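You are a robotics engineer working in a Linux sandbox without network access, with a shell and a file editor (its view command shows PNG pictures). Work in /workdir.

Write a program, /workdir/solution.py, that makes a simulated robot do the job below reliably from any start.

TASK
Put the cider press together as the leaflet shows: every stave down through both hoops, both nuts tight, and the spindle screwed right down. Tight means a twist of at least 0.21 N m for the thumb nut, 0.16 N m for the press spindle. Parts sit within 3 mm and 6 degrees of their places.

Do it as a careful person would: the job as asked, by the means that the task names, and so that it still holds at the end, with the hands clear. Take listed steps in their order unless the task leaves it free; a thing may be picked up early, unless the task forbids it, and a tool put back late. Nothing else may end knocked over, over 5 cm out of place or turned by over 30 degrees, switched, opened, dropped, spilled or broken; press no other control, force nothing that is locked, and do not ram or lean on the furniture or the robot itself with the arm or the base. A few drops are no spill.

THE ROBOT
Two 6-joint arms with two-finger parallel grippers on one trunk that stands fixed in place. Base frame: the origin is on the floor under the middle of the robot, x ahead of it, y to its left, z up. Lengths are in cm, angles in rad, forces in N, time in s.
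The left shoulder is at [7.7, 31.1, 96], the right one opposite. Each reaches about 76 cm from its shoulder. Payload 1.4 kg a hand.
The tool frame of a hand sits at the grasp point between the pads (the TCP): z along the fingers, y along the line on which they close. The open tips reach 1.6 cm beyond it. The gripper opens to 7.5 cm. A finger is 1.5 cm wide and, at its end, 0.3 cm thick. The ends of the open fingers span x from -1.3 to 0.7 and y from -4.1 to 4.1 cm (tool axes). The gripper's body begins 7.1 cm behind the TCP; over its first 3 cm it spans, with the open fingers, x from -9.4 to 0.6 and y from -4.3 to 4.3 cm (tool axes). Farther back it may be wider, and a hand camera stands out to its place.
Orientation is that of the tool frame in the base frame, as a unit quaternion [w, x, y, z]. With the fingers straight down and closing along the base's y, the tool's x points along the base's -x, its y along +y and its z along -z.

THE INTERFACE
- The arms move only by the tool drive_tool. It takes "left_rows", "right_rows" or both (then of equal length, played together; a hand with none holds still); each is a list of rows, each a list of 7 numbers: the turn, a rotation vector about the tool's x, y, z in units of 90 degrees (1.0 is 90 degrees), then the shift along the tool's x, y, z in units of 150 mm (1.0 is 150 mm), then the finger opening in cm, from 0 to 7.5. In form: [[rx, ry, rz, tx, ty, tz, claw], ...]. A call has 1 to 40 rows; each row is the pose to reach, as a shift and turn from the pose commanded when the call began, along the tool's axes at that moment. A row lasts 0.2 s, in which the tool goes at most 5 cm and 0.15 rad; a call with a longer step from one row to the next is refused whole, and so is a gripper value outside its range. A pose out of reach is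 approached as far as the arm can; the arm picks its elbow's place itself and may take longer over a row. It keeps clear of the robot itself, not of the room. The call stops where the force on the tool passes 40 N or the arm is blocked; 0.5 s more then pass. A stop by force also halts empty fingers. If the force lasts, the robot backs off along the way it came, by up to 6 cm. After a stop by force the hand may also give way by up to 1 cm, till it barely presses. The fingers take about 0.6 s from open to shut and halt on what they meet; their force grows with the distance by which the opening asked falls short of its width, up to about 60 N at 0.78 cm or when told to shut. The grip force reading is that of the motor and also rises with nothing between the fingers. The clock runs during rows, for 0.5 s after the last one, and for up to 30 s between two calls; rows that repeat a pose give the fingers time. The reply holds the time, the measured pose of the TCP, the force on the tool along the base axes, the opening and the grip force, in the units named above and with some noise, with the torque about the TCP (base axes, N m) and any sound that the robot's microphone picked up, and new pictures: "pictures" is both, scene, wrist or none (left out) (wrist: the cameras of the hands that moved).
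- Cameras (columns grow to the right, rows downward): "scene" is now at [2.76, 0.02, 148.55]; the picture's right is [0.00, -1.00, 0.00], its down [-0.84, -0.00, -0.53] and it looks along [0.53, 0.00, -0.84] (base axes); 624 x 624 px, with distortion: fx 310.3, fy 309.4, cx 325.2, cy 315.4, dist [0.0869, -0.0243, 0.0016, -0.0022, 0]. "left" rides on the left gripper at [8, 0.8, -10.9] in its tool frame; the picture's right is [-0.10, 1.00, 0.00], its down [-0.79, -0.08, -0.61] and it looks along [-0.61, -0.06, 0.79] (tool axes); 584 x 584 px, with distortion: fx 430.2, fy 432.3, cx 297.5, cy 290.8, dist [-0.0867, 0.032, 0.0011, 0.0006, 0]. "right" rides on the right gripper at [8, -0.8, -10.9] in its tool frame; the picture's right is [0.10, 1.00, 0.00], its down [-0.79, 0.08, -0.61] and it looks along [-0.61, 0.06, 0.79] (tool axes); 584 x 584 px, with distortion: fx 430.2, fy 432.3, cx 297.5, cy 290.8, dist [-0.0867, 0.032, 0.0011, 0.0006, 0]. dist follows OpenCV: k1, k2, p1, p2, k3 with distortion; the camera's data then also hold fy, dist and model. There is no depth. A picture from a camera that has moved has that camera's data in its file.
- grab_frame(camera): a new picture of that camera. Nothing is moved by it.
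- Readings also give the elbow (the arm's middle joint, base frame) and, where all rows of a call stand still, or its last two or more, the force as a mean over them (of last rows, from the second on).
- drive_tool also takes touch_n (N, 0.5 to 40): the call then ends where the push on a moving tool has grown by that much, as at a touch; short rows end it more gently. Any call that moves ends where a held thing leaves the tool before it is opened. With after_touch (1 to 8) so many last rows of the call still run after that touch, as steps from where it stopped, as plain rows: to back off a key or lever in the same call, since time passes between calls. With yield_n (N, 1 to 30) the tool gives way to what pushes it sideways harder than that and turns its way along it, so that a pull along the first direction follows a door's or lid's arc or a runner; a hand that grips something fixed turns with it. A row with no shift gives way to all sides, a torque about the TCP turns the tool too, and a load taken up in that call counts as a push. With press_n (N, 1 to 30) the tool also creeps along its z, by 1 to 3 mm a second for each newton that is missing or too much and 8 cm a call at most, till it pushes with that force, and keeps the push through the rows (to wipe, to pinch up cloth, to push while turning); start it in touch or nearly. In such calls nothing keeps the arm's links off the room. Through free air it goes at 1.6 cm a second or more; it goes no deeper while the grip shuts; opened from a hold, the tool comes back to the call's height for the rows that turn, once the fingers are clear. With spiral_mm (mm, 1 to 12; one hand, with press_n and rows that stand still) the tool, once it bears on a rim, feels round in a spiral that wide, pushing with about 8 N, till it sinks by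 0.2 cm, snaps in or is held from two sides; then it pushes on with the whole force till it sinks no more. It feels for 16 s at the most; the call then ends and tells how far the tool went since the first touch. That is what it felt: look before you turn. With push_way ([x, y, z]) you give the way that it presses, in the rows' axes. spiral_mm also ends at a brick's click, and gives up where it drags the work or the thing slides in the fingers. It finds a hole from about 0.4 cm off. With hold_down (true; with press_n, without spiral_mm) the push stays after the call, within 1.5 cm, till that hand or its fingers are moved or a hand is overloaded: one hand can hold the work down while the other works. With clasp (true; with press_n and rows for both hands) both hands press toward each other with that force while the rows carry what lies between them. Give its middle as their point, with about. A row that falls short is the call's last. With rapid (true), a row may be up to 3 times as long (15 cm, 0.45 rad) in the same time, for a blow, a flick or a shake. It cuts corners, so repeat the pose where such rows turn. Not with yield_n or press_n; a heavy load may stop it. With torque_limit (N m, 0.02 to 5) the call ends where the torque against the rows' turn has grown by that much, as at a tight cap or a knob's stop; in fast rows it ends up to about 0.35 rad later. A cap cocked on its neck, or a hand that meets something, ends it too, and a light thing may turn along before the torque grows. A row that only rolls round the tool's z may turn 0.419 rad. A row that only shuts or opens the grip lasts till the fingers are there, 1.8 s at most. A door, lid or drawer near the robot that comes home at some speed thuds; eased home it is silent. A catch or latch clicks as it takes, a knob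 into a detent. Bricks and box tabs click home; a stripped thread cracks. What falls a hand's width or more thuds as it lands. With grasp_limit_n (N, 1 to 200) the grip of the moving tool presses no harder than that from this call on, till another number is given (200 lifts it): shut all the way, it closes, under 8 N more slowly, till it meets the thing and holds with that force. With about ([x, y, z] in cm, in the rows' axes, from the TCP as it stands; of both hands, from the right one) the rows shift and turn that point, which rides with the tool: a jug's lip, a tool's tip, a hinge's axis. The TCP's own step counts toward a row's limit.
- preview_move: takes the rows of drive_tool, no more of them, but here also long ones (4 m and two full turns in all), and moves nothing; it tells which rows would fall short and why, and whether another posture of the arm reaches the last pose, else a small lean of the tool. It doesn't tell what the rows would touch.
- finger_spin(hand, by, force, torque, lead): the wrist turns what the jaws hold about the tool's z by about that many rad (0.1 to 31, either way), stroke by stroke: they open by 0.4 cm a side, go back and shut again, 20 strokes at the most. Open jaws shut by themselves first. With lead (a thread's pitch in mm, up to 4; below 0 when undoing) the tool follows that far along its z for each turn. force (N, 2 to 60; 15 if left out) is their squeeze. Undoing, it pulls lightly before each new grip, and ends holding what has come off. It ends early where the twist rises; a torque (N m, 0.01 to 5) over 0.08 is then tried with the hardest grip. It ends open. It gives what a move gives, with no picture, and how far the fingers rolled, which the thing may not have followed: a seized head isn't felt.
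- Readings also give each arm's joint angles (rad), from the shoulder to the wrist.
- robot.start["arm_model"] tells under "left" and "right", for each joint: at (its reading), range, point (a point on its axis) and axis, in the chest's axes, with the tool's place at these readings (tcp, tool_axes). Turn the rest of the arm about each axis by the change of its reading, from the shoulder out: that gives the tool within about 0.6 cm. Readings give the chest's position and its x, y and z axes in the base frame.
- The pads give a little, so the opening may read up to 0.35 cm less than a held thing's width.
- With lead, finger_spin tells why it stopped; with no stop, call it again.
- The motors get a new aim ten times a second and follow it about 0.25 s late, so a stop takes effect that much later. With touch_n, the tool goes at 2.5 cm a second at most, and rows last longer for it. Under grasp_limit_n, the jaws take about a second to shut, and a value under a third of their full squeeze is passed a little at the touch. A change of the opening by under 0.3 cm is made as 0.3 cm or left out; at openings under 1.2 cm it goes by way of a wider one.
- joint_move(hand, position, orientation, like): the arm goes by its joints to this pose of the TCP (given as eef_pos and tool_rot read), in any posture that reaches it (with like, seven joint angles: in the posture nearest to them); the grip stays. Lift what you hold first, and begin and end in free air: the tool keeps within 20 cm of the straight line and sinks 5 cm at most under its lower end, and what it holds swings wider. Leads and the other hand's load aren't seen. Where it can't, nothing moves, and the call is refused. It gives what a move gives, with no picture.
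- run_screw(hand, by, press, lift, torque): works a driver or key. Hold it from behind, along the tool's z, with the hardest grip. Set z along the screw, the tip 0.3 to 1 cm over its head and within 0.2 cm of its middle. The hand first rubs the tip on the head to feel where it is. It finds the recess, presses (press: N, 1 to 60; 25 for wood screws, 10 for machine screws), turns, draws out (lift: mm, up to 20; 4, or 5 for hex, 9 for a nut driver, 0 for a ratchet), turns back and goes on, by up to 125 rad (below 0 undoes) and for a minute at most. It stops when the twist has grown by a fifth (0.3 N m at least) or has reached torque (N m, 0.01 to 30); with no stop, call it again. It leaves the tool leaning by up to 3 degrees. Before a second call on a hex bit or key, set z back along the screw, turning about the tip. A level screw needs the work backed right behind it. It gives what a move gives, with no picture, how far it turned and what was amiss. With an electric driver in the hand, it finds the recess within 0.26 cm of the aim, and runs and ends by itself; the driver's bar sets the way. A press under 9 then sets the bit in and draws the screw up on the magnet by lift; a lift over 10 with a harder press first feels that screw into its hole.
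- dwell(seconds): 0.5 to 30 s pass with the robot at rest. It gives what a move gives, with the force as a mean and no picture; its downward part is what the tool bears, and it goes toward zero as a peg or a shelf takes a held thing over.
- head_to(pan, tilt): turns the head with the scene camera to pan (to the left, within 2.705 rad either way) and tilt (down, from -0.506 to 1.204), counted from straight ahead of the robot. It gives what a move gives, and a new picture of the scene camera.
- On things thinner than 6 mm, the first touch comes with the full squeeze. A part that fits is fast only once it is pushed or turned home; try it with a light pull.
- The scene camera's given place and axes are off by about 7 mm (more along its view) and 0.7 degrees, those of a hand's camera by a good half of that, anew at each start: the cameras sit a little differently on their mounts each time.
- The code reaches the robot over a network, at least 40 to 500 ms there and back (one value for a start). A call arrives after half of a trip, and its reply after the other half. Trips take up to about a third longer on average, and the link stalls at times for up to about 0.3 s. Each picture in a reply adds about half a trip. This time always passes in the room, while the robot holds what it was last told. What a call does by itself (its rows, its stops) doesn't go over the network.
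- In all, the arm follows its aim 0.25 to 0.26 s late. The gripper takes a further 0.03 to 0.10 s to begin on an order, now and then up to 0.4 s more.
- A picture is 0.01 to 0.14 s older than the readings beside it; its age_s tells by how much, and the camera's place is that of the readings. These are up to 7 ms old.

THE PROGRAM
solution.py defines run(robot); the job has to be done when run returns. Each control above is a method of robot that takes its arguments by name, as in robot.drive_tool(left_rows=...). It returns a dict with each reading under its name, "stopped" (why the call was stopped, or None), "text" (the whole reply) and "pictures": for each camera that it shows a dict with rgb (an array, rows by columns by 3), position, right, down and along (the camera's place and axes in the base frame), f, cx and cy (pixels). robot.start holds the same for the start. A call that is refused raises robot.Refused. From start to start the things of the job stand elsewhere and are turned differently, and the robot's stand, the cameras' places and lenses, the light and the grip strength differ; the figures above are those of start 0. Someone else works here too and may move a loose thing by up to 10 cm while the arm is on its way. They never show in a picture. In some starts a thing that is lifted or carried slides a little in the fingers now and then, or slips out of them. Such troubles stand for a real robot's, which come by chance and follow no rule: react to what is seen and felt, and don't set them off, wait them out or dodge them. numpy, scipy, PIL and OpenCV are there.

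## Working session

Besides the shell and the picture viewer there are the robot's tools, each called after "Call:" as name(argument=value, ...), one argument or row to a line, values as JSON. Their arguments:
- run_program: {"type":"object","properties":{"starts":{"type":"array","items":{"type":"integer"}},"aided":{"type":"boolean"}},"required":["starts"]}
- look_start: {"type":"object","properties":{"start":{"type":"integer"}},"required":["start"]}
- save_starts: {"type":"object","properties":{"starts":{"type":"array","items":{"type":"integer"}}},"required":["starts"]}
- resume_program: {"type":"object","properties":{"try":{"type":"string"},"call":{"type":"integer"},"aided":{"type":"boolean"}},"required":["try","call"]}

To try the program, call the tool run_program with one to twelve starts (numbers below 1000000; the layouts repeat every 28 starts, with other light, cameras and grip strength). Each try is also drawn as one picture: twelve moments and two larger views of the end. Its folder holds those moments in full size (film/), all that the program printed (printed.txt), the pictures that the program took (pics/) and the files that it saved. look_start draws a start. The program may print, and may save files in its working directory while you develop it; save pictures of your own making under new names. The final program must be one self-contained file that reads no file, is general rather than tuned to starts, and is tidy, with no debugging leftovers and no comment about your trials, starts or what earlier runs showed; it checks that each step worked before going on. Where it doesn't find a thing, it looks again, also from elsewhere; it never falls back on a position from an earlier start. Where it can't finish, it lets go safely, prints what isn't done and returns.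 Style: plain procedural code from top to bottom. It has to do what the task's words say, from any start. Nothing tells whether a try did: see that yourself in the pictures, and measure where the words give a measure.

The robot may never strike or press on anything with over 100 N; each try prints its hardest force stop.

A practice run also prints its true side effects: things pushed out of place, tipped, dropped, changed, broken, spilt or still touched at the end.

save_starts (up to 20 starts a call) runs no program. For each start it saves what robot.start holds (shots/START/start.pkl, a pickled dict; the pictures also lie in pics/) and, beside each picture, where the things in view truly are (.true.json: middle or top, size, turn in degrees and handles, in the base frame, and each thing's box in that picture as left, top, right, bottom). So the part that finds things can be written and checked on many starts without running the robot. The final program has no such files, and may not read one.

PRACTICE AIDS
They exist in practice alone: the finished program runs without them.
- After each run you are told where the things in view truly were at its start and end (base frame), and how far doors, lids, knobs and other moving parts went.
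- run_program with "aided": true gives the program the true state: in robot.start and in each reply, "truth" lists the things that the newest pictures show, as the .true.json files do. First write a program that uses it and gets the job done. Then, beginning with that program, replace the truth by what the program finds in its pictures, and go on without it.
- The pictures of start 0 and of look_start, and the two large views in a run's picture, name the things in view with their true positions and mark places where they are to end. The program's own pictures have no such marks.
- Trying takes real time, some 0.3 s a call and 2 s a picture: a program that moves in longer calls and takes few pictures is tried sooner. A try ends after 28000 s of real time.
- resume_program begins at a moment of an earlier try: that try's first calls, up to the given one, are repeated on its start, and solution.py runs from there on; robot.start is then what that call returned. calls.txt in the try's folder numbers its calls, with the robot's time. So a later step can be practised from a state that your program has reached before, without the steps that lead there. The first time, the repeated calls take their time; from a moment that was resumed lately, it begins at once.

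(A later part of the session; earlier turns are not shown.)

```bash
cd /workdir && cat p/08_work.py p/09c_run.py
```

```text
# ---------------------------------------------------------------- taking and fitting parts

def relook(cams, thing, least=.33):
    """Looks at a standing thing again, allowing for ever more that it has moved. If it is not there, it counts as lost."""
    base = base_of(thing)
    neighbours = [other for other in others_than([]) if not other['hand'] and norm(pivot(base_of(other)) - pivot(thing)) < 22]
    for shift, angle, astray, worth in ((.08, .005, 0, least), (.8, .1, 0, .33 * (least > 0)), (.08, .005, base is not thing, .42)):
        teams = [([thing], worth), (with_riders(base), worth if base is thing else .33)]
        if see_anew(cams, [(base, spread(shift, angle, 0, 0)), (thing, astray * spread(.6, .1))], teams, neighbours):
            return True
    lose(thing if fits(with_riders(base), .3) else base)
    return False


def grasp(thing, plan):
    """Grips a thing where it stands, and tells whether that worked."""
    hand, grip = plan['hand'], plan['grip']
    planned, openings = thing['T'], np.minimum(plan['across'] + np.arange(JAW_GAP, 3, .25), 7.5)
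    way = np.array([[backed(planned @ grip, back)] * len(openings) for back in (0, 1, 2, 4, APPROACH)])
    gap = clearance(hand, way, openings, obstacles())
    opening = openings[(np.minimum(gap, 1.2).mean(0) + 4 * np.minimum(gap.min(0) - .1, 0) + .02 * openings).argmax()]
    if not travel(hand, way[-1, 0], opening, then=way[:1, 0]):
        return False
    for back, step in ((3., 1.), (0., .6)):
        # Where other things hide it, as in the rack, they show where it is.
        in_sight = shown(hand, tool(hand), carried(thing['T'], SKIN[thing['kind']]), bodies_of(others_than([thing])))
        trace('in sight', thing['kind'], in_sight)
        if not relook([snap(hand)], thing, 0 if in_sight < .12 or base_of(thing)['kind'] == 'rack' else .33):
            return False
        moved = twist_to(planned, thing['T'])
        if norm(moved[:3]) > .6 or norm(moved[3:]) > .1:
            return False
        # The beam's bush is so low that the fingertips have to bear on the beam.
        goal = raised(thing['T'] @ grip, -.4 * (thing['kind'] == 'beam' and plan['across'] < 3))
        if clearance(hand, backed(goal, np.arange(3.)[:, None]), opening, obstacles([thing])).min() < -.15:
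            return False
        if stopped := glide(hand, backed(goal, back), step):
            break
    trace('at grip', thing['kind'], twist_to(goal, tool(hand)), NOW['reply'][hand + '_wrist_force'])
    if not stopped:
        set_jaws(hand, 0., grasp_limit_n=200)
    trace('width', width(hand), plan['across'], opening, NOW['reply'][hand + '_grip_force'])
    if stopped or abs(width(hand) + .1 - plan['across']) > .45:
        set_jaws(hand, opening)
        withdraw(hand)
        doubt(base_of(thing), spread(.5, .05, 0, 0))
        lose(thing)
        return False
    return True


def take(thing, plan):
    """Grips a part and lifts it. Tells whether that worked."""
    if not grasp(thing, plan):
        return False
    hand, grip = plan['hand'], plan['grip']
    thing['home'] = thing['T'], thing['on'], lift_for(thing)
    lift, off = lift_for(thing), twist_to(np.eye(4), inv(tool(hand)) @ thing['T'] @ grip) * [1, 0, 1, 0, 1, 0]
    T = twisted(np.eye(4), off) @ inv(grip)
    if thing['kind'] == 'spindle' and abs(T[1, 2]) < .5:
        T = pose(rot(T[1, 2] * np.cross(EY, T[:3, 2])), UP) @ shifted(T, -UP)
    settle_thing(thing, T, spread(.12, .025), hand=hand)
    thing.update(seat=None, across=width(hand) + .1)
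    set_load(hand, MASS[thing['kind']])
    glide(hand, raised(aimed(hand), lift), 1.)
    return True


def let_go(hand, T, cov, on=None):
    """Opens the hand, believing its load to come to rest at T, and draws back."""
    thing, opening = held(hand), width(hand) + .8
    set_jaws(hand, opening)
    settle_thing(thing, T, cov, on)
    set_load(hand, 0.)
    withdraw(hand)


def misfit(thing, seat):
    """How far a part is from its seat: sideways (at its fitting points), in height, and in tilt."""
    D = inv(seat_pose(seat)) @ where(thing)
    points = np.array([[-ROD, 0, 0], [ROD, 0, 0]]) if thing['kind'] in ('hoop', 'beam') else np.zeros((1, 3))
    D = D @ TURNED_OVER[thing['kind']] if D[2, 2] < 0 and thing['kind'] in TURNED_OVER else D
    there = carried(D, points)
    return norm(there[:, None, :2] - points[:, :2]).min(1).max(), there[:, 2].max(), np.arccos(min(D[2, 2], 1))


def see_held(hand, eyes, at_press):
    """Measures where a hand's load is, against the press or against whatever else shows. Tells whether it was seen."""
    thing, pan, cams, best = held(hand), of_kind('pan')[0], [snap(eye) for eye in eyes], 0
    for slip, angle, shift in ((.08, .015, .03), (.6, .15, .5), (1.2, .4, .1), (.3, .1, 1.5)):
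        doubts = [(thing, np.diag([slip, .03, slip, angle / 3, angle, angle / 3]) ** 2), (pan, spread(shift, shift / 10, 0, 0) * at_press)]
        teams = [([thing], max(best + .08, .33))] + [(press(), .33)] * at_press
        # A middling fit may be a wrong one, so the part is then also tried where it may have slid to.
        if best < .5 and see_anew(cams, doubts, teams, [] if at_press else others_than([])):
            best = thing['worth']
    if not best and at_press and sum(part['points'] for part in press()) > 100 and not fits(press(), .33):
        lose(pan)
    return best > 0


def feasible(hand, poses):
    """Tells whether a hand can take poses and open a little there."""
    return ease(hand, poses).min(0) > 0 and clearance(hand, poses, width(hand) + .6, obstacles()).min(0) > -.05


def wiggle(hand, goal):
    """Eases a part that catches on an edge with small circles. Returns why the robot stopped, if it did."""
    circles = np.r_[.28 * turn(UP, np.arange(16) * np.pi / 4)[:, :, 0], np.zeros((2, 3))]
    return play({hand: commands_for(hand, shifted(goal, circles))}, free=False)


def fit_in(thing, plan, seat):
    """Lowers a held part to its seat, checking by sight that it goes in. Tells whether it is there, still held."""
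    hand, kind = plan['hand'], thing['kind']
    way_round, entry = inv(seat_pose(seat)) @ plan['goal'], ENTRY[kind]

    def above(height):
        return raised(seat_pose(seat) @ way_round, height) @ inv(thing['T'])

    heights = np.array([entry + 1, CLEAR[kind] + 1.5, entry / 2, plan['drop']])
    way = above(heights)
    if not travel(hand, way[1], then=way):
        return False
    mouths = [[-ROD, 0, 0], [ROD, 0, 0]] if kind in ('hoop', 'beam') else [[0, 0, 0]]
    marks = carried(raised(seat_pose(seat), entry + 5.6 * (kind == 'hoop')), mouths)
    eyes = eyes_on(hand, np.vstack([around(mark, 1) for mark in marks]), way)
    if not see_held(hand, eyes, True):
        return False
    for _ in range(5):
        if not feasible(hand, above(heights)):
            trace('not feasible', kind)
            return False
        glide(hand, above(entry + .7), 1.)
        if not see_held(hand, eyes, True):
            return False
        trace('over', kind, misfit(thing, seat))
        for _ in range(3):
            glide(hand, above(entry + .35), .2)
            trace('near', kind, misfit(thing, seat))
            if misfit(thing, seat)[0] < .13:
                break
            glide(hand, above(entry + 1.), .4)
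        depth = min(entry - plan['drop'], 1.)
        inside = above(entry - min(depth + .15, 1.))
        stopped = glide(hand, inside, .15)
        trace('felt', kind, misfit(thing, seat), NOW['reply'][hand + '_wrist_force'])
        if not stopped and misfit(thing, seat)[1] > entry - .55 * depth:
            stopped = wiggle(hand, inside)
            trace('wiggled', kind, misfit(thing, seat), NOW['reply'][hand + '_wrist_force'])
        COV[AT[hand][WANDER], AT[hand][WANDER]] += np.repeat([.2, .006], 3) ** 2
        seen = see_held(hand, eyes, True)
        trace('in', kind, misfit(thing, seat), seen)
        if seen and not stopped and misfit(thing, seat)[1] < entry - .55 * depth:
            stopped = glide(hand, above(plan['drop'] + .1), .5)
            trace('down', kind, misfit(thing, seat), NOW['reply'][hand + '_wrist_force'])
            # The beam may catch on the rods just where it is let go.
            if not stopped and (kind == 'beam' or misfit(thing, seat)[1] > plan['drop'] + .55):
                stopped = wiggle(hand, above(plan['drop'] - .35 * (kind == 'beam')))
                trace('eased', misfit(thing, seat), NOW['reply'][hand + '_wrist_force'])
            if not stopped and misfit(thing, seat)[1] < plan['drop'] + .55:
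                return True
        glide(hand, raised(aimed(hand), entry + 1 - misfit(thing, seat)[1]), .5)
        fade(hand, 0.)
        doubt(thing, spread(.3, .05))
    return False


def set_down(thing, goal):
    """Puts a held part on the table, and tells whether it has left the hand."""
    hand = thing['hand']
    if travel(hand, raised(goal, 2.5) @ inv(thing['T']), then=[goal @ inv(thing['T'])]):
        see_held(hand, [hand], False)
        if feasible(hand, raised(goal, np.array([0, 2.])) @ inv(thing['T'])):
            glide(hand, goal @ inv(thing['T']), .5)
            let_go(hand, goal, spread(.25, .04, 0, 0))
            # A part that lies may have rolled or tipped, so it is looked for afresh.
            if relook([snap(hand)], thing) and not upright(goal):
                lose(thing)
    return not held(hand)


def put_aside(thing):
    """Empties a hand on to a free place on the table, or else puts its load back where it came from."""
    hand = thing['hand']
    for way in RESTS[thing['kind']]:
        goals = np.array([alike(thing['kind'], T) for T in free_places(thing, way, 150)]).reshape(-1, 4, 4)
        tools = raised(goals @ inv(thing['T']), np.array([[0], [2.5]]))
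        good = np.flatnonzero(ease(hand, tools).min(0, initial=9) > .1)[:300]
        good = good[clearance(hand, tools[0, good], width(hand) + 1, obstacles()) > .3]
        for i in good[np.argsort(norm(tools[0, good, :3, 3] - tool(hand)[:3, 3]))[:3]]:
            if set_down(thing, goals[i]):
                return
    T, on, lift = thing['home']
    over = raised(T, lift) @ inv(thing['T'])
    if norm(twist_to(over, aimed(hand))) > 1 and not travel(hand, over):
        raise RuntimeError('there is no place to put the ' + thing['kind'] + ' down')
    trace('PUT BACK', thing['kind'])
    glide(hand, raised(over, -lift), .3)
    let_go(hand, T, spread(.25, .04, 0, 0), on)
    relook([snap(hand)], thing)


def relay(thing, plan):
    """Moves a part to another place on the table, and tells whether that worked."""
    trace('RELAY', thing['kind'], plan['hand'], plan['worth'], thing['T'][:3, 3], plan['goal'][:3, 3])
    try:
        taken = take(thing, plan)
        if taken and not set_down(thing, plan['goal']):
            put_aside(thing)
        return taken
    except InterruptedError as mishap:
        print('Looking again:', mishap)
        return False


def fetch(thing, plan):
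    """Hooks a fingertip into a part that is too far away to be gripped, and draws it nearer."""
    hand, planned = plan['hand'], thing['T']
    trace('FETCH', thing['kind'], hand, plan['worth'], plan['way'])
    if travel(hand, raised(planned @ plan['over'], 2.), 1.5) and relook([snap(hand)], thing) and norm(twist_to(planned, thing['T'])[:3]) < .6:
        set_jaws(hand, 0., grasp_limit_n=LIGHT_GRIP)
        glide(hand, raised(thing['T'] @ plan['over'], -.6), .5, free=False)
        glide(hand, shifted(aimed(hand), plan['way']), .5, free=False)
        glide(hand, raised(aimed(hand), 2.5), .5)
        settle_thing(thing, shifted(thing['T'], plan['way']), spread(1., .2, 0, 0))
        set_jaws(hand, 5.)
        relook([snap(hand)], thing)


def lasso(thing):
    """Lowers the hoop frame round a small part that is too far away to be gripped, and pulls that part nearer."""
    hoop = of_kind('hoop')[0]
    plan = lasso_plan(hoop, thing, pick_options(hoop, hoop['T'], ANY_GRIPS))
    trace('LASSO', thing['kind'], plan and (plan['hand'], plan['worth']))
    if not plan:
        possible = lasso_plan(hoop, thing, [(hand, *ANY_GRIPS['hoop'][:2], -ANY_GRIPS['hoop'][2]) for hand in HANDS])
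        if plan := possible and relay_plan(hoop, lambda T: lasso_plan(hoop, thing, pick_options(hoop, T, ANY_GRIPS)), [0 * EX]):
            relay(hoop, plan)
        return
    hand, planned = plan['hand'], thing['T']
    if not take(hoop, plan):
        return
    way = shifted(plan['goal'], np.array([plan['rise'] * UP, 0 * UP, plan['way']])) @ inv(hoop['T'])
    eyes = travel(hand, way[0], then=way) and eyes_on(hand, around(pivot(thing), 2), way)
    if eyes and see_held(hand, eyes, False) and relook([snap(eye) for eye in eyes], thing, .2):
        goal = shifted(plan['goal'], twist_to(planned, thing['T'])[:3])
        if norm(twist_to(goal, plan['goal'])) < 1 and not glide(hand, goal @ inv(hoop['T']), .5):
            glide(hand, shifted(aimed(hand), plan['way']), .5, free=False)
            glide(hand, shifted(aimed(hand), -unit(plan['way'])), .5)
            glide(hand, raised(aimed(hand), plan['rise']), .6)
            settle_thing(thing, shifted(thing['T'], plan['way'] - .7 * unit(plan['way'])), spread(1., .01, 0))
            relook([snap(eye) for eye in eyes], thing)
    put_aside(hoop)


def seated(thing, seat):
    """Tells whether a part is in its seat, or on the start of its thread."""
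    aside, high, tilt = misfit(thing, seat)
    return aside < .35 and high < THREAD_TOP.get(thing['kind'], 0) + .35 and tilt < .1


def seat_part(thing, plan, seat):
    """Takes a part to its seat, lets go, and looks where it has come to rest."""
    hand, kind = plan['hand'], thing['kind']
    trace('PLAN', kind, hand, plan['worth'], plan['across'], plan['drop'], np.degrees(np.arccos(-(plan['goal'] @ plan['grip'])[2, 2])))
    way_round = inv(seat_pose(seat)) @ plan['goal']
    try:
        if take(thing, plan) and fit_in(thing, plan, seat):
            let_go(hand, raised(seat_pose(seat) @ way_round, THREAD_TOP.get(kind, 0.)), spread(.08, .01, .5, .03), seat['on'])
            relook([snap(eye) for eye in HANDS], thing)
            trace('SEATED', kind, not thing['lost'] and seated(thing, seat), misfit(thing, seat))
        elif held(hand):
            put_aside(thing)
    except InterruptedError as mishap:
        print('Looking again:', mishap)


def loose_parts():
    return [thing for thing in THINGS if thing['kind'] in MASS and not thing['seat'] and base_of(thing)['kind'] != 'rack']


def bring_nearer(loose, seats):
    """Moves one of some parts, none of which can be taken straight to a seat, or else has it looked for afresh."""
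    thing = min(loose, key=lambda thing: thing['tries'])
    thing['tries'] += 1
    if thing['tries'] > 9:
        raise RuntimeError('I cannot reach to put in the ' + thing['kind'])
    ways, middle = RESTS[thing['kind']][:1 if upright(thing['T']) else None], seat_pose(seats[0])[:3, 3]
    plan = relay_plan(thing, lambda T: next(filter(None, (seat_plan(thing, seat, T) for seat in seats[:2])), None), ways)
    if not plan and not upright(thing['T']):
        plan = relay_plan(thing, lambda T: dict(worth=9) if upright(T) else raising_plan(thing, T), ways)
    if plan := plan or relay_plan(thing, lambda T: dict(worth=.6 - .02 * norm(T[:3, 3] - middle)), ways):
        relay(thing, plan)
    elif blocking := [other for other in loose_parts() if best_pick(thing)[0] < 0 < min(best_pick(thing, [other])[0], best_pick(other)[0])]:
        if plan := relay_plan(blocking[0], lambda T: dict(worth=.02 * norm(T[:3, 3] - pivot(thing))), RESTS[blocking[0]['kind']]):
            relay(blocking[0], plan)
    elif plan := hook_plan(thing):
        fetch(thing, plan)
    elif not thing['on']:
        lose(thing)


def fill(kind, seats):
    """Puts a part of a kind into each of the seats, in their order where that can be done."""
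    for _ in range(2 * len(seats) + 12):
        search()
        for seat in seats:
            for thing in of_kind(kind):
                if not thing['seat'] and seated(thing, seat) and not any(other['seat'] is seat for other in THINGS):
                    settle_thing(thing, thing['T'], spread(.06, .01), seat['on'])
                    thing['seat'] = seat
        free = [seat for seat in seats if not any(thing['seat'] is seat for thing in THINGS)]
        if not free:
            return
        loose = [thing for thing in of_kind(kind) if not thing['seat']]
        loose.sort(key=lambda thing: (base_of(thing)['kind'] == 'rack', from_arms(pivot(thing))))
        loose = [thing for thing in loose if base_of(thing)['kind'] == 'pan'] or loose[:4]
        for seat in free:
            plans = [(plan, thing) for thing in loose if (plan := seat_plan(thing, seat, thing['T']))]
            if plans:
                plan, thing = max(plans, key=lambda item: item[0]['worth'])
                seat_part(thing, plan, seat)
                thing['tries'] += 1
                break
        else:
            bring_nearer(loose, free)
    raise RuntimeError('the ' + kind + ' does not go in')


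# ---------------------------------------------------------------- the job

def list_seats():
    """The places of the parts, in the leaflet's order."""
    pan, hoop = of_kind('pan')[0], of_kind('hoop')[0]

    def on_pan(z, places=(0,)):
        return [dict(on=pan, T=pose(p=[x, 0, z])) for x in places]

    slots = [dict(on=hoop, T=pose(turn(UP, a + np.pi / 2), turn(UP, a) @ (SLOT * EX))) for a in np.arange(10) * np.pi / 5]
    return dict(hoop=on_pan(FLOOR), stave=slots, plunger=on_pan(FLOOR), sleeve=on_pan(FLOOR + HOOP_TOP, (-ROD, ROD)),
                beam=on_pan(14.8), nut=on_pan(16.68, (-ROD, ROD)), spindle=on_pan(13.55))


def hardest_first(slots):
    """Sorts the slots by how hard each would be to fill between the staves of all the others."""
    stave = min(of_kind('stave'), key=lambda thing: from_arms(pivot(thing)))
    worth = []
    for slot in slots:
        NOW['ghosts'] = [(BULK['stave'], seat_pose(other)) for other in slots if other is not slot]
        plan = seat_plan(stave, slot, stave['T'])
        worth.append(plan['worth'] if plan else -9)
    NOW['ghosts'] = []
    trace('slots', worth)
    return [slots[i] for i in np.argsort(worth)]


def build(seats):
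    """Does, in the leaflet's order, whatever is not done yet."""
    for kind in ('hoop', 'stave', 'plunger', 'sleeve', 'beam', 'nut'):
        fill(kind, hardest_first(seats[kind]) if kind == 'stave' else seats[kind])
        trace_stage(kind, seats)
    # A nut that is tightened alone would tip the hoops, so both are run down first.
    first, second = of_kind('nut')
    screw_home(first, False)
    screw_home(second, True)
    screw_home(first, True)
    trace_stage('tight', seats)
    fill('spindle', seats['spindle'])
    trace_stage('spindle', seats)
    screw_home(of_kind('spindle')[0], True)


def assemble(seats):
    """Sets the table up for the work, unless that has begun, and builds the press."""
    search()
    if not of_kind('hoop')[0]['seat']:
        gather()
        bring_pan(seats)
        gather()
    trace_stage('pan', seats)
    build(seats)
    for hand in HANDS:
        look_at(around(of_kind('pan')[0]['T'][:3, 3] + 11 * UP, 6), [28, 34], [hand])


def free_hands():
    """Puts down what the hands hold, and takes them clear."""
    NOW['ghosts'] = []
    for hand in HANDS:
        if held(hand):
            put_aside(held(hand))
    park()


def undone():
    """What is still wrong with the press."""
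    parts = [thing for thing in THINGS if thing['kind'] in MASS]
    wrong = [thing['kind'] + ' not in place' for thing in parts if thing['lost'] or not thing['seat'] or not seated(thing, thing['seat'])]
    return wrong + [thing['kind'] + ' not tight' for thing in parts if thing['kind'] in THREAD and not thing.get('tight')]


def worked(step, *arguments):
    """Does a step of the job, and tells whether it ran to its end."""
    try:
        step(*arguments)
    except (RuntimeError, InterruptedError, NOW['robot'].Refused) as trouble:
        print('Trouble:', trouble)
        trace_trouble()
        return False
    return True


def run(robot):
    robot = trace_robot(robot)
    begin(robot)
    worked(survey)
    seats = list_seats()
    trace_stage('survey', seats)
    for _ in range(5 if NOW['table'] else 0):
        for thing in THINGS:
            thing['tries'] = 0
        done = not any(held(hand) for hand in HANDS) and worked(assemble, seats) and not undone()
        if worked(free_hands) and done:
            break
    trace_stage('end', None)
    print('Not done: ' + ', '.join(undone()) if undone() else 'The press is put together.')
    for thing in THINGS:
        if thing.get('tight'):
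            print('The %s was tightened to a reading of %.2f N m.' % (thing['kind'], thing['twist']))
```

```bash
cd /workdir && cat lib.py && cat p/x10.py && cat w.sh && cat ev.sh && ls runs/042_start433 | head -50
```

```text
# exec this to get the program's functions for offline work
import os, sys, glob
os.makedirs('/workdir/f', exist_ok=True); os.chdir('/workdir/f')
exec(''.join(open(f).read() for f in sorted(glob.glob('/workdir/p/0*.py'))) + open('/workdir/p/dev.py').read() + open('/workdir/map.py').read())
DEV.update(out=sys.stdout, save=False); NOW['gains'] = dict.fromkeys(AT, 1.)
def load_views(path):
    d = widen(pickle.load(open(path, 'rb'))); NOW.update(d['NOW'], reply=d['reply']); STATE[:] = d['STATE']; COV[:] = d['COV']; THINGS[:] = d['THINGS']; MOUNT.update(d['MOUNT']); DEV['last_truth'] = d['truth']
    cams = []
    for c in d['cams']:
        rgb = c['rgb'].astype(np.float32); planes = np.dstack([rgb.mean(2), rgb[..., 0] - rgb[..., 1], rgb[..., 2] - rgb[..., 1]])
        c = dict(c, rgb=rgb, planes=cv2.GaussianBlur(planes, (0, 0), .7)); T, blind = c['T'], c['blind']
        global camera_pose
        keep = camera_pose; camera_pose = lambda cam: T; add_colours(c); camera_pose = keep; c['blind'] = blind; cams.append(c)
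    return THINGS[d['index']], cams
def load_snap(path):
    d = widen(pickle.load(open(path, 'rb'))); NOW.update(d['NOW']); STATE[:] = d['STATE']; COV[:] = d['COV']; THINGS[:] = d['THINGS']; MOUNT.update(d['MOUNT'])
    return d.get('seats') or NOW.get('seats')


def upset(kind, mids, end):
    thing = of_kind(kind)[0]
    def onward(T):
        spot = carried(T, [MODEL[kind]['middle']])[0] * [1, 1, 0] + TABLE * UP
        return best_put(thing, pick_options(thing, T, ANY_GRIPS), resting(kind, end, spot[None], np.radians(ALL_ROUND)))
    for _ in range(6):
        search()
        if norm(np.abs(thing['T'][2, :3]) - np.abs(rot(end)[2])) < .2 and thing['T'][2, 2] < .5: break
        plan = (not upright(thing['T']) and relay_plan(thing, lambda T: dict(worth=9), [end])) or relay_plan(thing, onward, mids) or relay_plan(thing, lambda T: dict(worth=.6 - .02 * from_arms(T[:3, 3])), [0 * EX])
        if not plan: trace('UPSET no plan'); break
        relay(thing, plan)
    search()
    trace('UPSET', kind, thing['T'][2, :3], truth_of(thing)); print('upset', kind, thing['T'][2, :3].round(2))
    for t in THINGS: t['tries'] = 0


def build(seats):
    if not DEV.get('hoop'):
        DEV['hoop'] = 1; upset('hoop', RESTS['hoop'][1:3], np.pi * EX); trace_stage('uphoop', seats)
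    fill('hoop', seats['hoop']); trace_stage('hoop', seats); print('hoop seated')
    fill('sleeve', seats['sleeve'])
    if not DEV.get('beam'):
        DEV['beam'] = 1; upset('beam', RESTS['beam'][3:], RESTS['beam'][1 + int(NOW['robot'].start['left_eef_pos'][0] * 100) % 2]); trace_stage('upbeam', seats)
    fill('beam', seats['beam']); trace_stage('beam', seats); print('beam seated')


def undone():
    return [kind for kind in ('hoop', 'beam') if not of_kind(kind)[0]['seat']]
w () 
{ 
    awk -F'[][ ]' -v a=$2 -v b=$3 '$2>=a && $2<=b' runs/$1/out.txt | grep -v " spot\|truth-b" | cut -c1-${4:-130}
}
#!/bin/bash
# ev.sh run : the main events of a run
grep -E "SNAPSHOT|PUT BACK|SLIPPED|RELAY|FETCH|LASSO|STOP|refuted|TROUBLE|not feasible|SEATED.*False|DRAG |VIEWS|SOUND" /workdir/runs/$1/out.txt | awk '{k=$3; if(k==p && (k=="STOP"||k=="VIEWS")){n++; if(n>1) next} else {if(n>1) print "   ... " n-1 " more"; n=0} p=k; print}' | cut -c1-${2:-150}
calls.txt
film
film.png
o
out.txt
pics
printed.txt
snap_end.pkl
snap_hoop.pkl
snap_pan.pkl
snap_survey.pkl
snap_uphoop.pkl
solution.py
views1.pkl
views10.pkl
views100.pkl
views101.pkl
views102.pkl
views103.pkl
views104.pkl
views105.pkl
views106.pkl
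views107.pkl
views108.pkl
views109.pkl
views11.pkl
views110.pkl
views111.pkl
views112.pkl
views113.pkl
views114.pkl
views115.pkl
views116.pkl
views117.pkl
views118.pkl
views119.pkl
views12.pkl
views120.pkl
views121.pkl
views122.pkl
views123.pkl
views124.pkl
views125.pkl
views126.pkl
views127.pkl
views128.pkl
views129.pkl
views13.pkl
views130.pkl
views131.pkl
```

```bash
cd /workdir && cat p/02_shapes.py | sed -n 1,167p
```

```text
# ---------------------------------------------------------------- what the things look like

GREEN, RED, WOOD, BLACK, STEEL, BRASS, BROWN, HOLE, WHITE = range(9)
# brightness, red - green and blue - green of each paint, and how far its brightness can be trusted
PAINT = np.array([[150, -30, -35, .5], [110, 140, -5, .2], [150, 45, -45, .2], [45, 0, 0, 1], [170, 0, 0, 0],
                  [150, 30, -110, .2], [90, 35, -30, .5], [25, 5, -5, 1], [210, 0, 0, .5]], float)
ROD, ROD_TOP, FLOOR, HOOP_TOP, SLOT = 8.5, 18., 3., 6.2, 5.
BEAM_TOP, BUSH_TOP, SHAFT, KNOB = 1.74, 2.3, 6.55, 2.32


def rect(x0, x1, y0, y1, z):
    return [[x0, y0, z], [x1, y0, z], [x1, y1, z], [x0, y1, z]]


def box(x0, x1, y0, y1, z0, z1):
    return rect(x0, x1, y0, y1, z0) + rect(x0, x1, y0, y1, z1)


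def lathe(profile, x=0., y=0., n=20):
    k = 2 / (1 + np.cos(np.pi / n))
    return [[x + k * r * np.cos(a), y + k * r * np.sin(a), z] for r, z in profile for a in np.arange(n) * 2 * np.pi / n]


def tube(r, z0, z1, x=0., y=0., n=20):
    return lathe([(r, z0), (r, z1)], x, y, n)


def bore(r, z, x=0.):
    return tube(r, z - .01, z + .005, x, n=16)


def model(solids):
    """Joins convex solids [(points, paint)] into arrays of their corners, face planes and edges."""
    corners, planes, ends, normals, areas, count = [], [], [], [], [], 0
    for points, _ in solids:
        hull = ConvexHull(np.asarray(points, float))
        areas.append(hull.area)
        eq = hull.equations
        face = np.argmax(eq[:, :3] @ eq[:, :3].T > 1 - 1e-7, axis=1)
        edges = np.array([(tri[(k + 1) % 3], tri[(k + 2) % 3], face[i], face[j]) for i, tri in enumerate(hull.simplices)
                          for k, j in enumerate(hull.neighbors[i]) if j > i and face[i] != face[j]])
        corners.append(hull.points)
        planes.append(eq[np.unique(face)])
        ends.append(edges[:, :2] + count)
        normals.append(eq[edges[:, 2:], :3])
        count += len(points)
    return dict(points=np.vstack(corners), npoints=np.array([len(c) for c in corners]), planes=np.vstack(planes),
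                nplanes=np.array([len(p) for p in planes]), ends=np.vstack(ends), normals=np.vstack(normals),
                paint=np.array([paint for _, paint in solids]), corners=corners, areas=areas,
                middle=np.average([c.mean(0) for c in corners], 0, areas))


def pan_solids():
    red = [box(-11, 11, -8, 8, 2.4, FLOOR), box(-11, 11, 7.6, 8, FLOOR, 3.97), box(-1.5, 1.5, -10.8, -8, 2.4, FLOOR)]
    for s in (-1, 1):
        red += [box(s * 11, s * 10.6, -8, 8, FLOOR, 3.97), box(s * 11, s * 1.1, -8, -7.6, FLOOR, 3.97),
                box(s * 1.5, s * 1.1, -10.8, -8, FLOOR, 3.78)]
        red += [tube(.9, 0, 2.4, s * 9.26, y, 16) for y in (-6.25, 6.25)]
    rods = [lathe([(.39, FLOOR), (.39, ROD_TOP - .1), (.3, ROD_TOP)], x, 0, 16) for x in (-ROD, ROD)]
    return [(p, RED) for p in red] + [(p, STEEL) for p in rods]


def hoop_solids():
    k = np.tan(np.pi / 10)

    def bar(near, far, z):
        return [[r, s * r * k, z] for r in (near, far) for s in (-1, 1)]

    def web(half, z):
        side = np.array([[4.23, half, z], [5.79, half, z]])
        return [*side, *(side * [1, -1, 1]) @ turn(UP, np.pi / 5).T, [5.79, 5.79 * k, z]]

    steel = []
    for low, top in ((0, 1.2), (5, HOOP_TOP)):
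        sector = [bar(5.69, 6.02, low) + bar(5.69, 6.02, top - .1) + bar(5.79, 6.02, top),
                  bar(4.04, 4.33, low) + bar(4.04, 4.33, top - .1) + bar(4.04, 4.23, top),
                  web(1.23, low) + web(1.23, top - .1) + web(1.33, top)]
        steel += [np.array(p) @ turn(UP, i * np.pi / 5).T for i in range(10) for p in sector]
    steel += [np.array(box(5.83, 6.14, -.39, .39, 1.2, 5)) @ turn(UP, a).T for a in np.radians([54, 126, 234, 306])]
    steel += [box(s * 6.02, s * 9.8, -1.28, 1.28, 5.62, HOOP_TOP) for s in (-1, 1)]
    return [(p, STEEL) for p in steel] + [(bore(.49, HOOP_TOP, x), GREEN) for x in (-ROD, ROD)]


def finger_solids(s):
    cuts = [rect(back, front, 0, s * thick, z) for z, back, front, thick in
            ((TIPS, -.57, .58, .3), (-1.2, -2.7, .62, .75), (-4.2, -5.4, .65, 2.))]
    return [(cuts[0] + cuts[1], BLACK), (cuts[1] + cuts[2], BLACK)]


def rig_solids(s):
    return [(box(-2, 8.2, -.7 + .5 * s, .7 + .5 * s, -12.9, -11.6), BLACK), (box(7.8, 10.4, .8 * s - 1.3, .8 * s + 1.3, -13.6, -11.4), BLACK)]


MODEL = {kind: model(solids) for kind, solids in dict(
    pan=pan_solids(),
    hoop=hoop_solids(),
    stave=[(box(-1.15, 1.15, -.6, .6, .2, 8.8) + box(-.95, .95, -.4, .4, 0, 9), WOOD)],
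    rack=[(box(-12, 12, -4.8, 4.8, 0, 2.75), BROWN)],
    plunger=[(tube(3.9, 0, 1.5, n=32), WOOD), (tube(1.19, 1.5, 9.6), WOOD), (tube(1.19, 9.6, 10.5), STEEL)],
    sleeve=[(tube(.98, 0, 5.6), BLACK), (bore(.5, 5.6), HOLE), (bore(.5, .005), HOLE)],
    nut=[(lathe([(1.49, .6), (1.49, 1.52), (1.42, 1.6)], n=24), BRASS), (tube(.78, 0, .6), BRASS), (bore(.46, 1.6), HOLE)],
    beam=[(box(-10, 10, -1.6, 1.6, 0, BEAM_TOP), RED), (tube(1.2, BEAM_TOP, BUSH_TOP), BRASS), (bore(.8, BUSH_TOP), HOLE),
          (bore(.49, BEAM_TOP, -ROD), HOLE), (bore(.49, BEAM_TOP, ROD), HOLE)],
    spindle=[(lathe([(.37, 0), (.47, .1), (.47, 2.3)], n=16), STEEL), (tube(.58, 2.3, SHAFT, n=16), STEEL),
             (tube(KNOB - .03, SHAFT + .03, SHAFT + 1.53, n=24), BLACK)],
    block=[(box(-3, 3, -3, 3, 0, 3.3), BROWN), (bore(.66, 3.3), HOLE)],
    leaflet=[(np.array(box(0, .3, -20.8, 20.8, 0, 29.4)) @ turn(EY, .515).T, WHITE)],
    trunk=[(box(-8, 17.5, -44, 44, 70, 86), BLACK)] + [(tube(6.5, 86, 101, 6, y, 8), BLACK) for y in (-30, 30)],
    wrist=[(box(-9.5, -2.9, -3, 3, -3, 3), BLACK), (box(-6, 3.3, -3.3, 3.3, -10.7, -3), BLACK)],
    link=[(box(-3.6, 3.6, -3.4, 3.4, -2, 26), WHITE)]).items()}
FINGER = {s: model(finger_solids(s)) for s in (-1, 1)}
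KNUCKLE = {s: model([(box(-7, .7, 0, s * 2.3, -6.8, -4.2), BLACK)]) for s in (-1, 1)}
PALM = model([(box(-9.4, .8, -5.5, 5.5, -8.6, -5.9), BLACK), (tube(2.9, -19, -8.6, -4.4, n=10), BLACK)])
RIG = {hand: model(rig_solids(SIDE[hand])) for hand in HANDS}
ROUND = ('plunger', 'sleeve', 'nut', 'spindle')
# How well a thing that is in its place fits its outline, compared with the others.
CRISP = dict(spindle=.55, hoop=.8, nut=.85, pan=1.15)
MASS = dict(hoop=.4, stave=.02, plunger=.1, sleeve=.03, beam=.3, nut=.06, spindle=.06)

# For keeping clear, a thing is a few upright prisms: x, y, bottom, top, half length, half width, corner radius, wall.
BULK = {kind: np.array([[*p, 0, 0][:7] + [p[7] if len(p) > 7 else 99] for p in prisms], float) for kind, prisms in dict(
    pan=[(0, 0, 0, FLOOR, 11, 8), (0, 0, FLOOR, 4, 11, 8, 0, .4), (0, -9.4, 2.4, 3.8, 1.5, 1.4),
         (-ROD, 0, FLOOR, ROD_TOP, 0, 0, .4), (ROD, 0, FLOOR, ROD_TOP, 0, 0, .4)],
    hoop=[(0, 0, 0, HOOP_TOP, 0, 0, 6.15, 2.05), (-7.9, 0, 5.6, HOOP_TOP, 1.9, 1.3), (7.9, 0, 5.6, HOOP_TOP, 1.9, 1.3)],
    stave=[(0, 0, 0, 9, 1.15, .6)],
    rack=[(0, 0, 0, 2.75, 12, 4.8)],
    plunger=[(0, 0, 0, 1.5, 0, 0, 3.9), (0, 0, 1.5, 10.5, 0, 0, 1.2)],
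    sleeve=[(0, 0, 0, 5.6, 0, 0, 1)],
    nut=[(0, 0, 0, 1.6, 0, 0, 1.5)],
    beam=[(0, 0, 0, BEAM_TOP - .2, 10, 1.6), (0, 0, 1, BUSH_TOP, 0, 0, 1.2)],
    spindle=[(0, 0, 0, SHAFT, 0, 0, .6), (0, 0, SHAFT, SHAFT + 1.56, 0, 0, KNOB)],
    block=[(0, 0, 0, 3.3, 3, 3)],
    leaflet=[((x + 15) / 2, 0, 0, top, (15 - x) / 2, 21) for x, top in ((0, .6), (.45, 9), (5, 18), (10, 26))],
    press=[(0, 0, 0, 4, 11, 8), (0, 0, 4, 12, 0, 0, 6.2), (0, 0, 4, 18.4, 10, 1.6)],
    trunk=[(5, 0, 0, 87, 12.5, 44), (-2.5, 0, 0, 160, 0, 0, 4.5), (6, -30, 86, 103, 0, 0, 7), (6, 30, 86, 103, 0, 0, 7)]).items()}


def skin(prisms, step=1.5):
    """Points spread over the sides of prisms."""
    points = []
    for x, y, bottom, top, a, b, r, _ in prisms:
        if r:
            ring = r * turn(UP, np.linspace(0, 2 * np.pi, int(2 * np.pi * r / step) + 4, endpoint=False))[:, :2, 0]
        else:
            ring = np.transpose(grid(np.linspace(-a, a, int(2 * a / step) + 2), np.linspace(-b, b, int(2 * b / step) + 2)))
            ring = ring[(np.abs(ring) == [a, b]).any(1)]
        points += [[x + u, y + v, z] for u, v in ring for z in np.linspace(bottom, top, int((top - bottom) / step / 1.5) + 2)]
    return np.array(points)


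def hand_balls(hand):
    """Balls that fill a hand, in its tool frame: x, y, z, radius, and the side to which the opening moves them."""
    balls = []
    for z, back, r in ((1.42, -.6, .16), (.8, -1.15, .21), (0, -1.8, .28), (-.8, -2.4, .35), (-1.7, -3.15, .48),
                       (-2.7, -4.1, .7), (-3.8, -5.1, .95), (-5.2, -7.2, 1.15), (-6.2, -9.4, 1.15)):
        for x in np.linspace(back + r, .62 - r, int((.62 - back - 2 * r) / max(.9, 1.8 * r)) + 2):
            balls += [(x, s * r, z, r, s) for s in (-1, 1)]
    balls += [(x, y, -7.4, 1.45, 0) for x, y in zip(*grid(np.linspace(-8.1, -.5, 4), np.linspace(-3.8, 3.8, 4)))]
    balls += [(-4.4, 0, z, 3.2, 0) for z in (-10.5, -13.5, -16.6)]
    balls += [(x, .5 * SIDE[hand], -12.2, 1., 0) for x in np.arange(-1, 7.5, 1.3)]
    return np.array(balls + [(9., .8 * SIDE[hand], -12.2, 1.65, 0)])


SKIN = {kind: skin(prisms) for kind, prisms in BULK.items() if kind != 'trunk'}
BALLS = {hand: hand_balls(hand) for hand in HANDS}
```

```bash
cd /workdir && ./ev.sh 042_start433 | head -30; source w.sh; grep -n "^\[13[4-7]\]" runs/042_start433/out.txt | cut -c1-170 | head -60; cat p/dev.py | head -120
```

```text
[39 78] SNAPSHOT survey call 39 real 98 cpu 17
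[43 86]   VIEWS 1 spindle (left left) ()
[43 86] RELAY spindle left 0.68 [52.67 16.72 76.13] [62.07 40.11 76.29]
[61 154]   VIEWS 2 spindle (left left) ()
[61 154] DRAG -8.50 [-10.61 10.61 0.00] (right 0.02)
[78 211]   VIEWS 3 pan (left right) (((44.80 7.50 83.00) 0))
[78 211] SNAPSHOT pan call 78 real 303 cpu 85
[78 211] RELAY hoop right 0.19 [67.70 -38.70 74.00] [46.98 -53.29 80.02]
[95 280]   VIEWS 4 hoop (right right) (((52.00 -47.90 77.10) 0))
[95 280] RELAY hoop right 0.19 [53.01 -47.94 74.06] [64.12 -39.02 80.02]
[113 349]   VIEWS 5 hoop (right right) (((63.30 -42.00 80.00) 90))
[113 349] RELAY hoop right 0.19 [64.21 -38.89 80.06] [59.39 -28.91 80.20]
[130 408]   VIEWS 6 hoop (right right) (((58.10 -28.60 77.10) 180))
[130 408] SNAPSHOT uphoop call 130 real 563 cpu 187
[130 408] RELAY hoop right 0.13 [59.27 -28.75 80.24] [49.56 -50.38 80.02]
[136 450]   VIEWS 7 hoop (right right) (((54.70 -30.60 77.10) 180))
[164 536] SNAPSHOT hoop call 164 real 724 cpu 236
[188 585] SEATED sleeve False (0.00 -0.00 0.00)
[194 601]   VIEWS 8 sleeve (right left) (((61.80 -17.30 76.80) 0) ((52.50 11.20 79.80) 0))
[200 625]   VIEWS 9 sleeve (right left) (((61.80 -17.30 76.80) 0) ((52.50 11.20 79.80) 0))
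   ... 27 more
[253 779] TROUBLE Traceback (most recent call last):
[260 803]   VIEWS 37 sleeve (left right) (((61.80 -17.30 76.80) 0) ((52.50 11.20 79.80) 0))
[265 818]   VIEWS 38 sleeve (right left) (((61.80 -17.30 76.80) 0) ((52.50 11.20 79.80) 0))
   ... 27 more
[317 983] TROUBLE Traceback (most recent call last):
[324 1006]   VIEWS 66 sleeve (left right) (((61.80 -17.30 76.80) 0) ((52.50 11.20 79.80) 0))
[329 1024]   VIEWS 67 sleeve (left left) (((61.80 -17.30 76.80) 0) ((52.50 11.20 79.80) 0))
   ... 27 more
[381 1185] TROUBLE Traceback (most recent call last):


import pickle, time, os, sys
np.set_printoptions(precision=2, suppress=True, linewidth=200, formatter={'float': lambda x: '%.2f' % x})
DEV = dict(n=0, t0=time.time(), truth={}, pics=[], save=True, out=open('out.txt', 'a'))
NAMES = {'press pan': 'pan', 'hoop frame': 'hoop', 'stave': 'stave', 'wooden plunger': 'plunger', 'crossbeam': 'beam', 'spacer sleeve': 'sleeve', 'thumb nut': 'nut', 'press spindle': 'spindle'}
MIDDLE = dict(pan=[0, -1.4, 9], hoop=[0, 0, 3.1], stave=[0, 0, 4.5], plunger=[0, 0, 5.25], beam=[0, 0, 1.15], sleeve=[0, 0, 2.8], nut=[0, 0, .8], spindle=[0, 0, 4.05])
def fmt(a):
    if isinstance(a, (float, np.floating)): return '%.2f' % a
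    if isinstance(a, (tuple, list)): return '(' + ' '.join(fmt(x) for x in a) + ')'
    return str(a)
def trace(*a):
    print('[%d %.0f]' % (DEV['n'], NOW['reply']['time_s']), *map(fmt, a), file=DEV['out'], flush=True)
def trace_play(commands, reply, stopped, options):
    if stopped: trace('STOP', list(commands), stopped[:150], [reply[h + '_wrist_force'] for h in commands])
def trace_match(cams, edges, w, shift): DEV['match'] = cams, edges, w, shift
def overlay(cam, edge, w, shift):
    im = cv2.resize(np.clip(cam['rgb'][..., ::-1], 0, 255).astype(np.uint8), None, fx=2, fy=2, interpolation=cv2.INTER_CUBIC)
    for p, wi in zip((edge['uv'] + edge['n'] * shift[:, None] + .5) * 2 - .5, w):
        cv2.circle(im, (int(p[0] * 16), int(p[1] * 16)), 18, (255, 80, 0) if wi > .25 else (0, 255, 255), -1, cv2.LINE_AA, 4)
    return im if cam['name'] == 'scene' else im[::-1, ::-1]
def trace_see(cams, group, points, worth, u):
    DEV['fits'] = DEV.get('fits', 0) + 1
    trace('  see%d' % DEV['fits'], '+'.join(c['name'][0] for c in cams), ' '.join('%s:%d/%.2f' % (t['kind'][:3], n, w) for t, n, w in zip(group, points, worth) if n or t is group[0]), '|u|=%.1f' % norm(u))
    if DEV['save'] and points.sum():
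        _, edges, w, shift = DEV['match']; cut = np.cumsum([len(e['uv']) for e in edges])[:-1]
        os.makedirs('o', exist_ok=True)
        cv2.imwrite('o/%03d.jpg' % DEV['fits'], np.hstack([overlay(*a) for a in zip(cams, edges, np.split(w, cut), np.split(shift, cut))]), [cv2.IMWRITE_JPEG_QUALITY, 80])
def truth_of(thing):
    c = carried(where(thing), [MIDDLE.get(thing['kind'], [0, 0, 0])])[0]
    cand = [t for t in DEV.get('last_truth', []) if NAMES.get(t['name']) == thing['kind']]
    if cand:
        t = min(cand, key=lambda t: norm(np.array(t['centre']) - c)); return np.array(t['centre']) - c, t.get('tilt')
def trace_belief(group):
    t = truth_of(group[0])
    if t and group[0]['kind'] != 'pan':
        p = truth_of(of_kind('pan')[0]); trace('    truth-belief', group[0]['kind'], t[0], 'tilt', t[1], 'pan', p and p[0])
class Spy:
    def __init__(self, robot): self.robot, self.start, self.Refused = robot, robot.start, robot.Refused; DEV['last_truth'] = robot.start.get('truth', [])
    def __getattr__(self, name):
        def call(**k):
            DEV['n'] += 1; r = getattr(self.robot, name)(**k)
            if r.get('truth'): DEV['last_truth'] = r['truth']
            extra = {a: b for a, b in r.items() if 'sound' in a or 'heard' in a or 'micro' in a}
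            if extra: trace('SOUND', extra)
            for a in r:
                if a not in DEV.setdefault('keys', set(self.start)): DEV['keys'].add(a); trace('newkey', a, str(r[a])[:80])
            return r
        return call
def snapshot(tag):
    pickle.dump(dict(n=DEV['n'], NOW={k: v for k, v in NOW.items() if k != 'robot'}, STATE=STATE, COV=COV, THINGS=THINGS, MOUNT=MOUNT), open('snap_%s.pkl' % tag, 'wb'))
    trace('SNAPSHOT', tag, 'call', DEV['n'], 'real %.0f cpu %.0f' % (time.time() - DEV['t0'], time.process_time()))
def restore(robot, path):
    d = widen(pickle.load(open(path, 'rb'))); NOW.update(d['NOW'], robot=robot); STATE[:] = d['STATE']; COV[:] = d['COV']; THINGS[:] = d['THINGS']; MOUNT.update(d['MOUNT']); DEV['n'] = d['n']
def trace_arms():
    for h in HANDS:
        x = STATE[AT[h]]; d = np.degrees
        trace(h, 'base', x[:3], d(x[3:6]), 'zeros', d(x[ZEROS]), 'give', d(x[GIVE]), 'tool', x[TOOL][:3], d(x[TOOL][3:]), 'mount', MOUNT[h][:3, 3])
def trace_spot(kind, T, like, edges, propped, gap, possible):
    DEV.setdefault('spots', []).append((kind, T, like, edges, propped, possible)); trace('    spot', kind, carried(T, [MIDDLE.get(kind, [0, 0, 0])])[0], 'yaw %.0f tilt %.0f' % (np.degrees(heading(T[:3, 0])), np.degrees(np.arccos(np.clip(T[2, 2], -1, 1)))), like, edges, 'P' * propped, gap, '' if possible else 'no')
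def trace_views(thing, cams, any_way):
    if any_way and DEV['save']:
        DEV['views'] = DEV.get('views', 0) + 1; trace('  VIEWS', DEV['views'], thing['kind'], [c['name'] for c in cams], [(t['centre'], t.get('tilt')) for t in DEV.get('last_truth', []) if NAMES.get(t['name']) == thing['kind'] and (thing['kind'] != 'stave' or t.get('tilt', 0) > 3)])
        pickle.dump(dict(cams=[{k: np.clip(v, 0, 255).astype(np.uint8) if k == 'rgb' else v for k, v in c.items() if k not in ('planes', 'looks', 'signs')} for c in cams], index=[t is thing for t in THINGS].index(True), truth=DEV.get('last_truth'),
                         NOW={k: v for k, v in NOW.items() if k not in ('robot', 'reply')}, reply={k: v for k, v in NOW['reply'].items() if k != 'pictures'}, STATE=STATE, COV=COV, THINGS=THINGS, MOUNT=MOUNT), open('views%d.pkl' % DEV['views'], 'wb'))
def trace_robot(robot): return Spy(robot)
def trace_stage(tag, seats):
    NOW['seats'] = seats; snapshot(tag)
    if tag == 'end':
        for t in THINGS:
            if t['seat']: trace('final', t['kind'], misfit(t, t['seat']))
        trace('undone', undone())
def trace_trouble():
    import traceback; trace('TROUBLE', traceback.format_exc())
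def resync(robot, path):
    restore(robot, path)
    for t in THINGS: t.setdefault('tries', 0)
    take_readings(robot.start)
    for h in HANDS: NOW['command'][h] = NOW['reading'][h]; NOW['calm'][h] = 0; NOW['opening'][h] = max(width(h), .1); fade(h, 0.)
    return NOW['seats']
def attempt(f):
    try: f()
    except (RuntimeError, InterruptedError) as e: print('Stopped', e); trace_trouble()
    park(); trace_stage('end', NOW['seats'])
def widen(d):
    """Snapshots of the older, smaller state."""
    if len(d['STATE']) == 64:
        old = np.r_[np.arange(29), 33 + np.arange(29), 66 + np.arange(6 + 6 * 24)]; S, C = np.zeros(len(STATE)), np.zeros(COV.shape)
        S[old[:64]], C[np.ix_(old, old)] = d['STATE'], d['COV']
        for h in HANDS: S[AT[h][MOST]] = np.log(.16); C[AT[h][SHIFT], AT[h][SHIFT]] = .25
        for t in d['THINGS']: t['at'] = t['at'] + 8
        d.update(STATE=S, COV=C)
    return d
```

```bash
cd /workdir && grep -E "^\[13[1-9] " runs/042_start433/out.txt | cut -c1-170 | head -70
```

```text
[131 442] in sight hoop 0.76
[132 442]   see52 r hoo:1526/0.05 sle:73/0.68 |u|=0.8
[132 442]   see53 r hoo:1538/0.05 sle:73/0.69 |u|=0.8
[132 442]   see54 r hoo:1526/0.05 sle:73/0.68 |u|=0.8
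[134 446]   see55 r lea:114/0.18 pan:77/0.50 bea:19/0.52 blo:43/0.66 sle:37/0.54 |u|=1.0
[136 450]   see56 r lea:87/0.00 sle:1/0.53 sle:62/0.67 nut:74/0.18 |u|=0.7
[136 450]   see57 r nut:74/0.19 |u|=0.0
[136 450]   VIEWS 7 hoop (right right) (((54.70 -30.60 77.10) 180))
[136 450]     spot hoop [55.83 -30.77 77.02] yaw -80 tilt 180 0.00 0.50  1.14 
[136 450]     spot hoop [55.83 -30.77 77.02] yaw 100 tilt 180 0.00 0.51  1.14 
[136 450]     spot hoop [55.82 -30.78 77.07] yaw -79 tilt 0 0.24 0.32  1.14 
[136 450]     spot hoop [55.83 -30.77 77.01] yaw 172 tilt 180 0.00 0.47  1.20 
[136 450]     spot hoop [55.83 -30.78 77.07] yaw 137 tilt 0 0.29 0.32  1.16 
[136 450]     spot hoop [55.83 -30.77 77.02] yaw -152 tilt 180 0.17 0.47  1.21 
[136 450]     spot hoop [55.83 -30.77 77.01] yaw -8 tilt 180 0.00 0.47  1.11 
[136 450]     spot hoop [55.82 -30.78 77.07] yaw 65 tilt 0 0.13 0.32  1.11 
[136 450]     spot hoop [55.83 -30.77 77.01] yaw 64 tilt 180 0.20 0.46  -0.51 
[136 450]     spot hoop [55.82 -30.78 77.06] yaw 29 tilt 0 0.12 0.33  1.11 
[136 450]     spot hoop [55.83 -30.78 77.06] yaw -151 tilt 0 0.12 0.33  1.21 
[136 450]     spot hoop [55.83 -30.78 77.06] yaw -8 tilt 0 0.12 0.32  1.10 
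[136 450]     spot hoop [59.58 -28.85 77.18] yaw 99 tilt 179 -0.53 0.06  2.92 
[136 450]     spot hoop [55.83 -30.77 77.02] yaw 100 tilt 180 0.00 0.51 P 1.14 no
[136 450]     spot hoop [55.83 -30.77 77.02] yaw -80 tilt 180 0.00 0.50 P 1.14 no
[136 450]     spot hoop [55.83 -30.78 77.06] yaw 172 tilt 0 0.12 0.32 P 1.19 no
[136 450]     spot hoop [55.83 -30.77 77.02] yaw 29 tilt 180 0.17 0.47 P 1.11 no
[136 450]     spot hoop [55.83 -30.77 77.01] yaw -8 tilt 180 0.00 0.47 P 1.11 no
[136 450]     spot hoop [55.83 -30.78 77.06] yaw -151 tilt 0 0.12 0.33 P 1.21 no
[136 450]     spot hoop [55.83 -30.78 77.06] yaw -43 tilt 0 0.29 0.32 P 1.12 no
[136 450]     spot hoop [55.83 -30.78 77.06] yaw -115 tilt 0 0.13 0.32 P 1.17 no
[136 450]     spot hoop [55.82 -30.78 77.07] yaw 101 tilt 0 0.24 0.32 P 1.13 no
[136 450]     spot hoop [55.83 -30.77 77.01] yaw 172 tilt 180 0.00 0.47 P 1.20 no
[136 450]     spot hoop [55.83 -30.77 77.01] yaw -152 tilt 180 0.17 0.47 P 1.21 no
[136 450]     spot hoop [55.83 -30.78 77.06] yaw 29 tilt 0 0.12 0.33 P 1.11 no
[136 450]     spot hoop [59.55 -28.86 77.21] yaw 99 tilt 178 -0.53 0.06 P 2.91 no
[136 450]   see58 r hoo:1748/0.40 lea:87/0.00 sle:1/0.65 sle:62/0.67 nut:28/0.44 |u|=1.1
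[136 450]     truth-belief hoop [-1.10 0.18 -0.03] tilt 180 pan [-1.15 0.05 0.07]
[136 450] PLAN hoop right 0.81 1.98 0.00 30.10
[137 475] in sight hoop 0.81
[138 475]   see59 r hoo:2053/0.35 sle:72/0.61 nut:88/0.61 |u|=2.4
[138 475]     truth-belief hoop [-1.10 0.20 -0.05] tilt 180 pan [-1.15 0.06 0.07]
[139 478] in sight hoop 0.65
```

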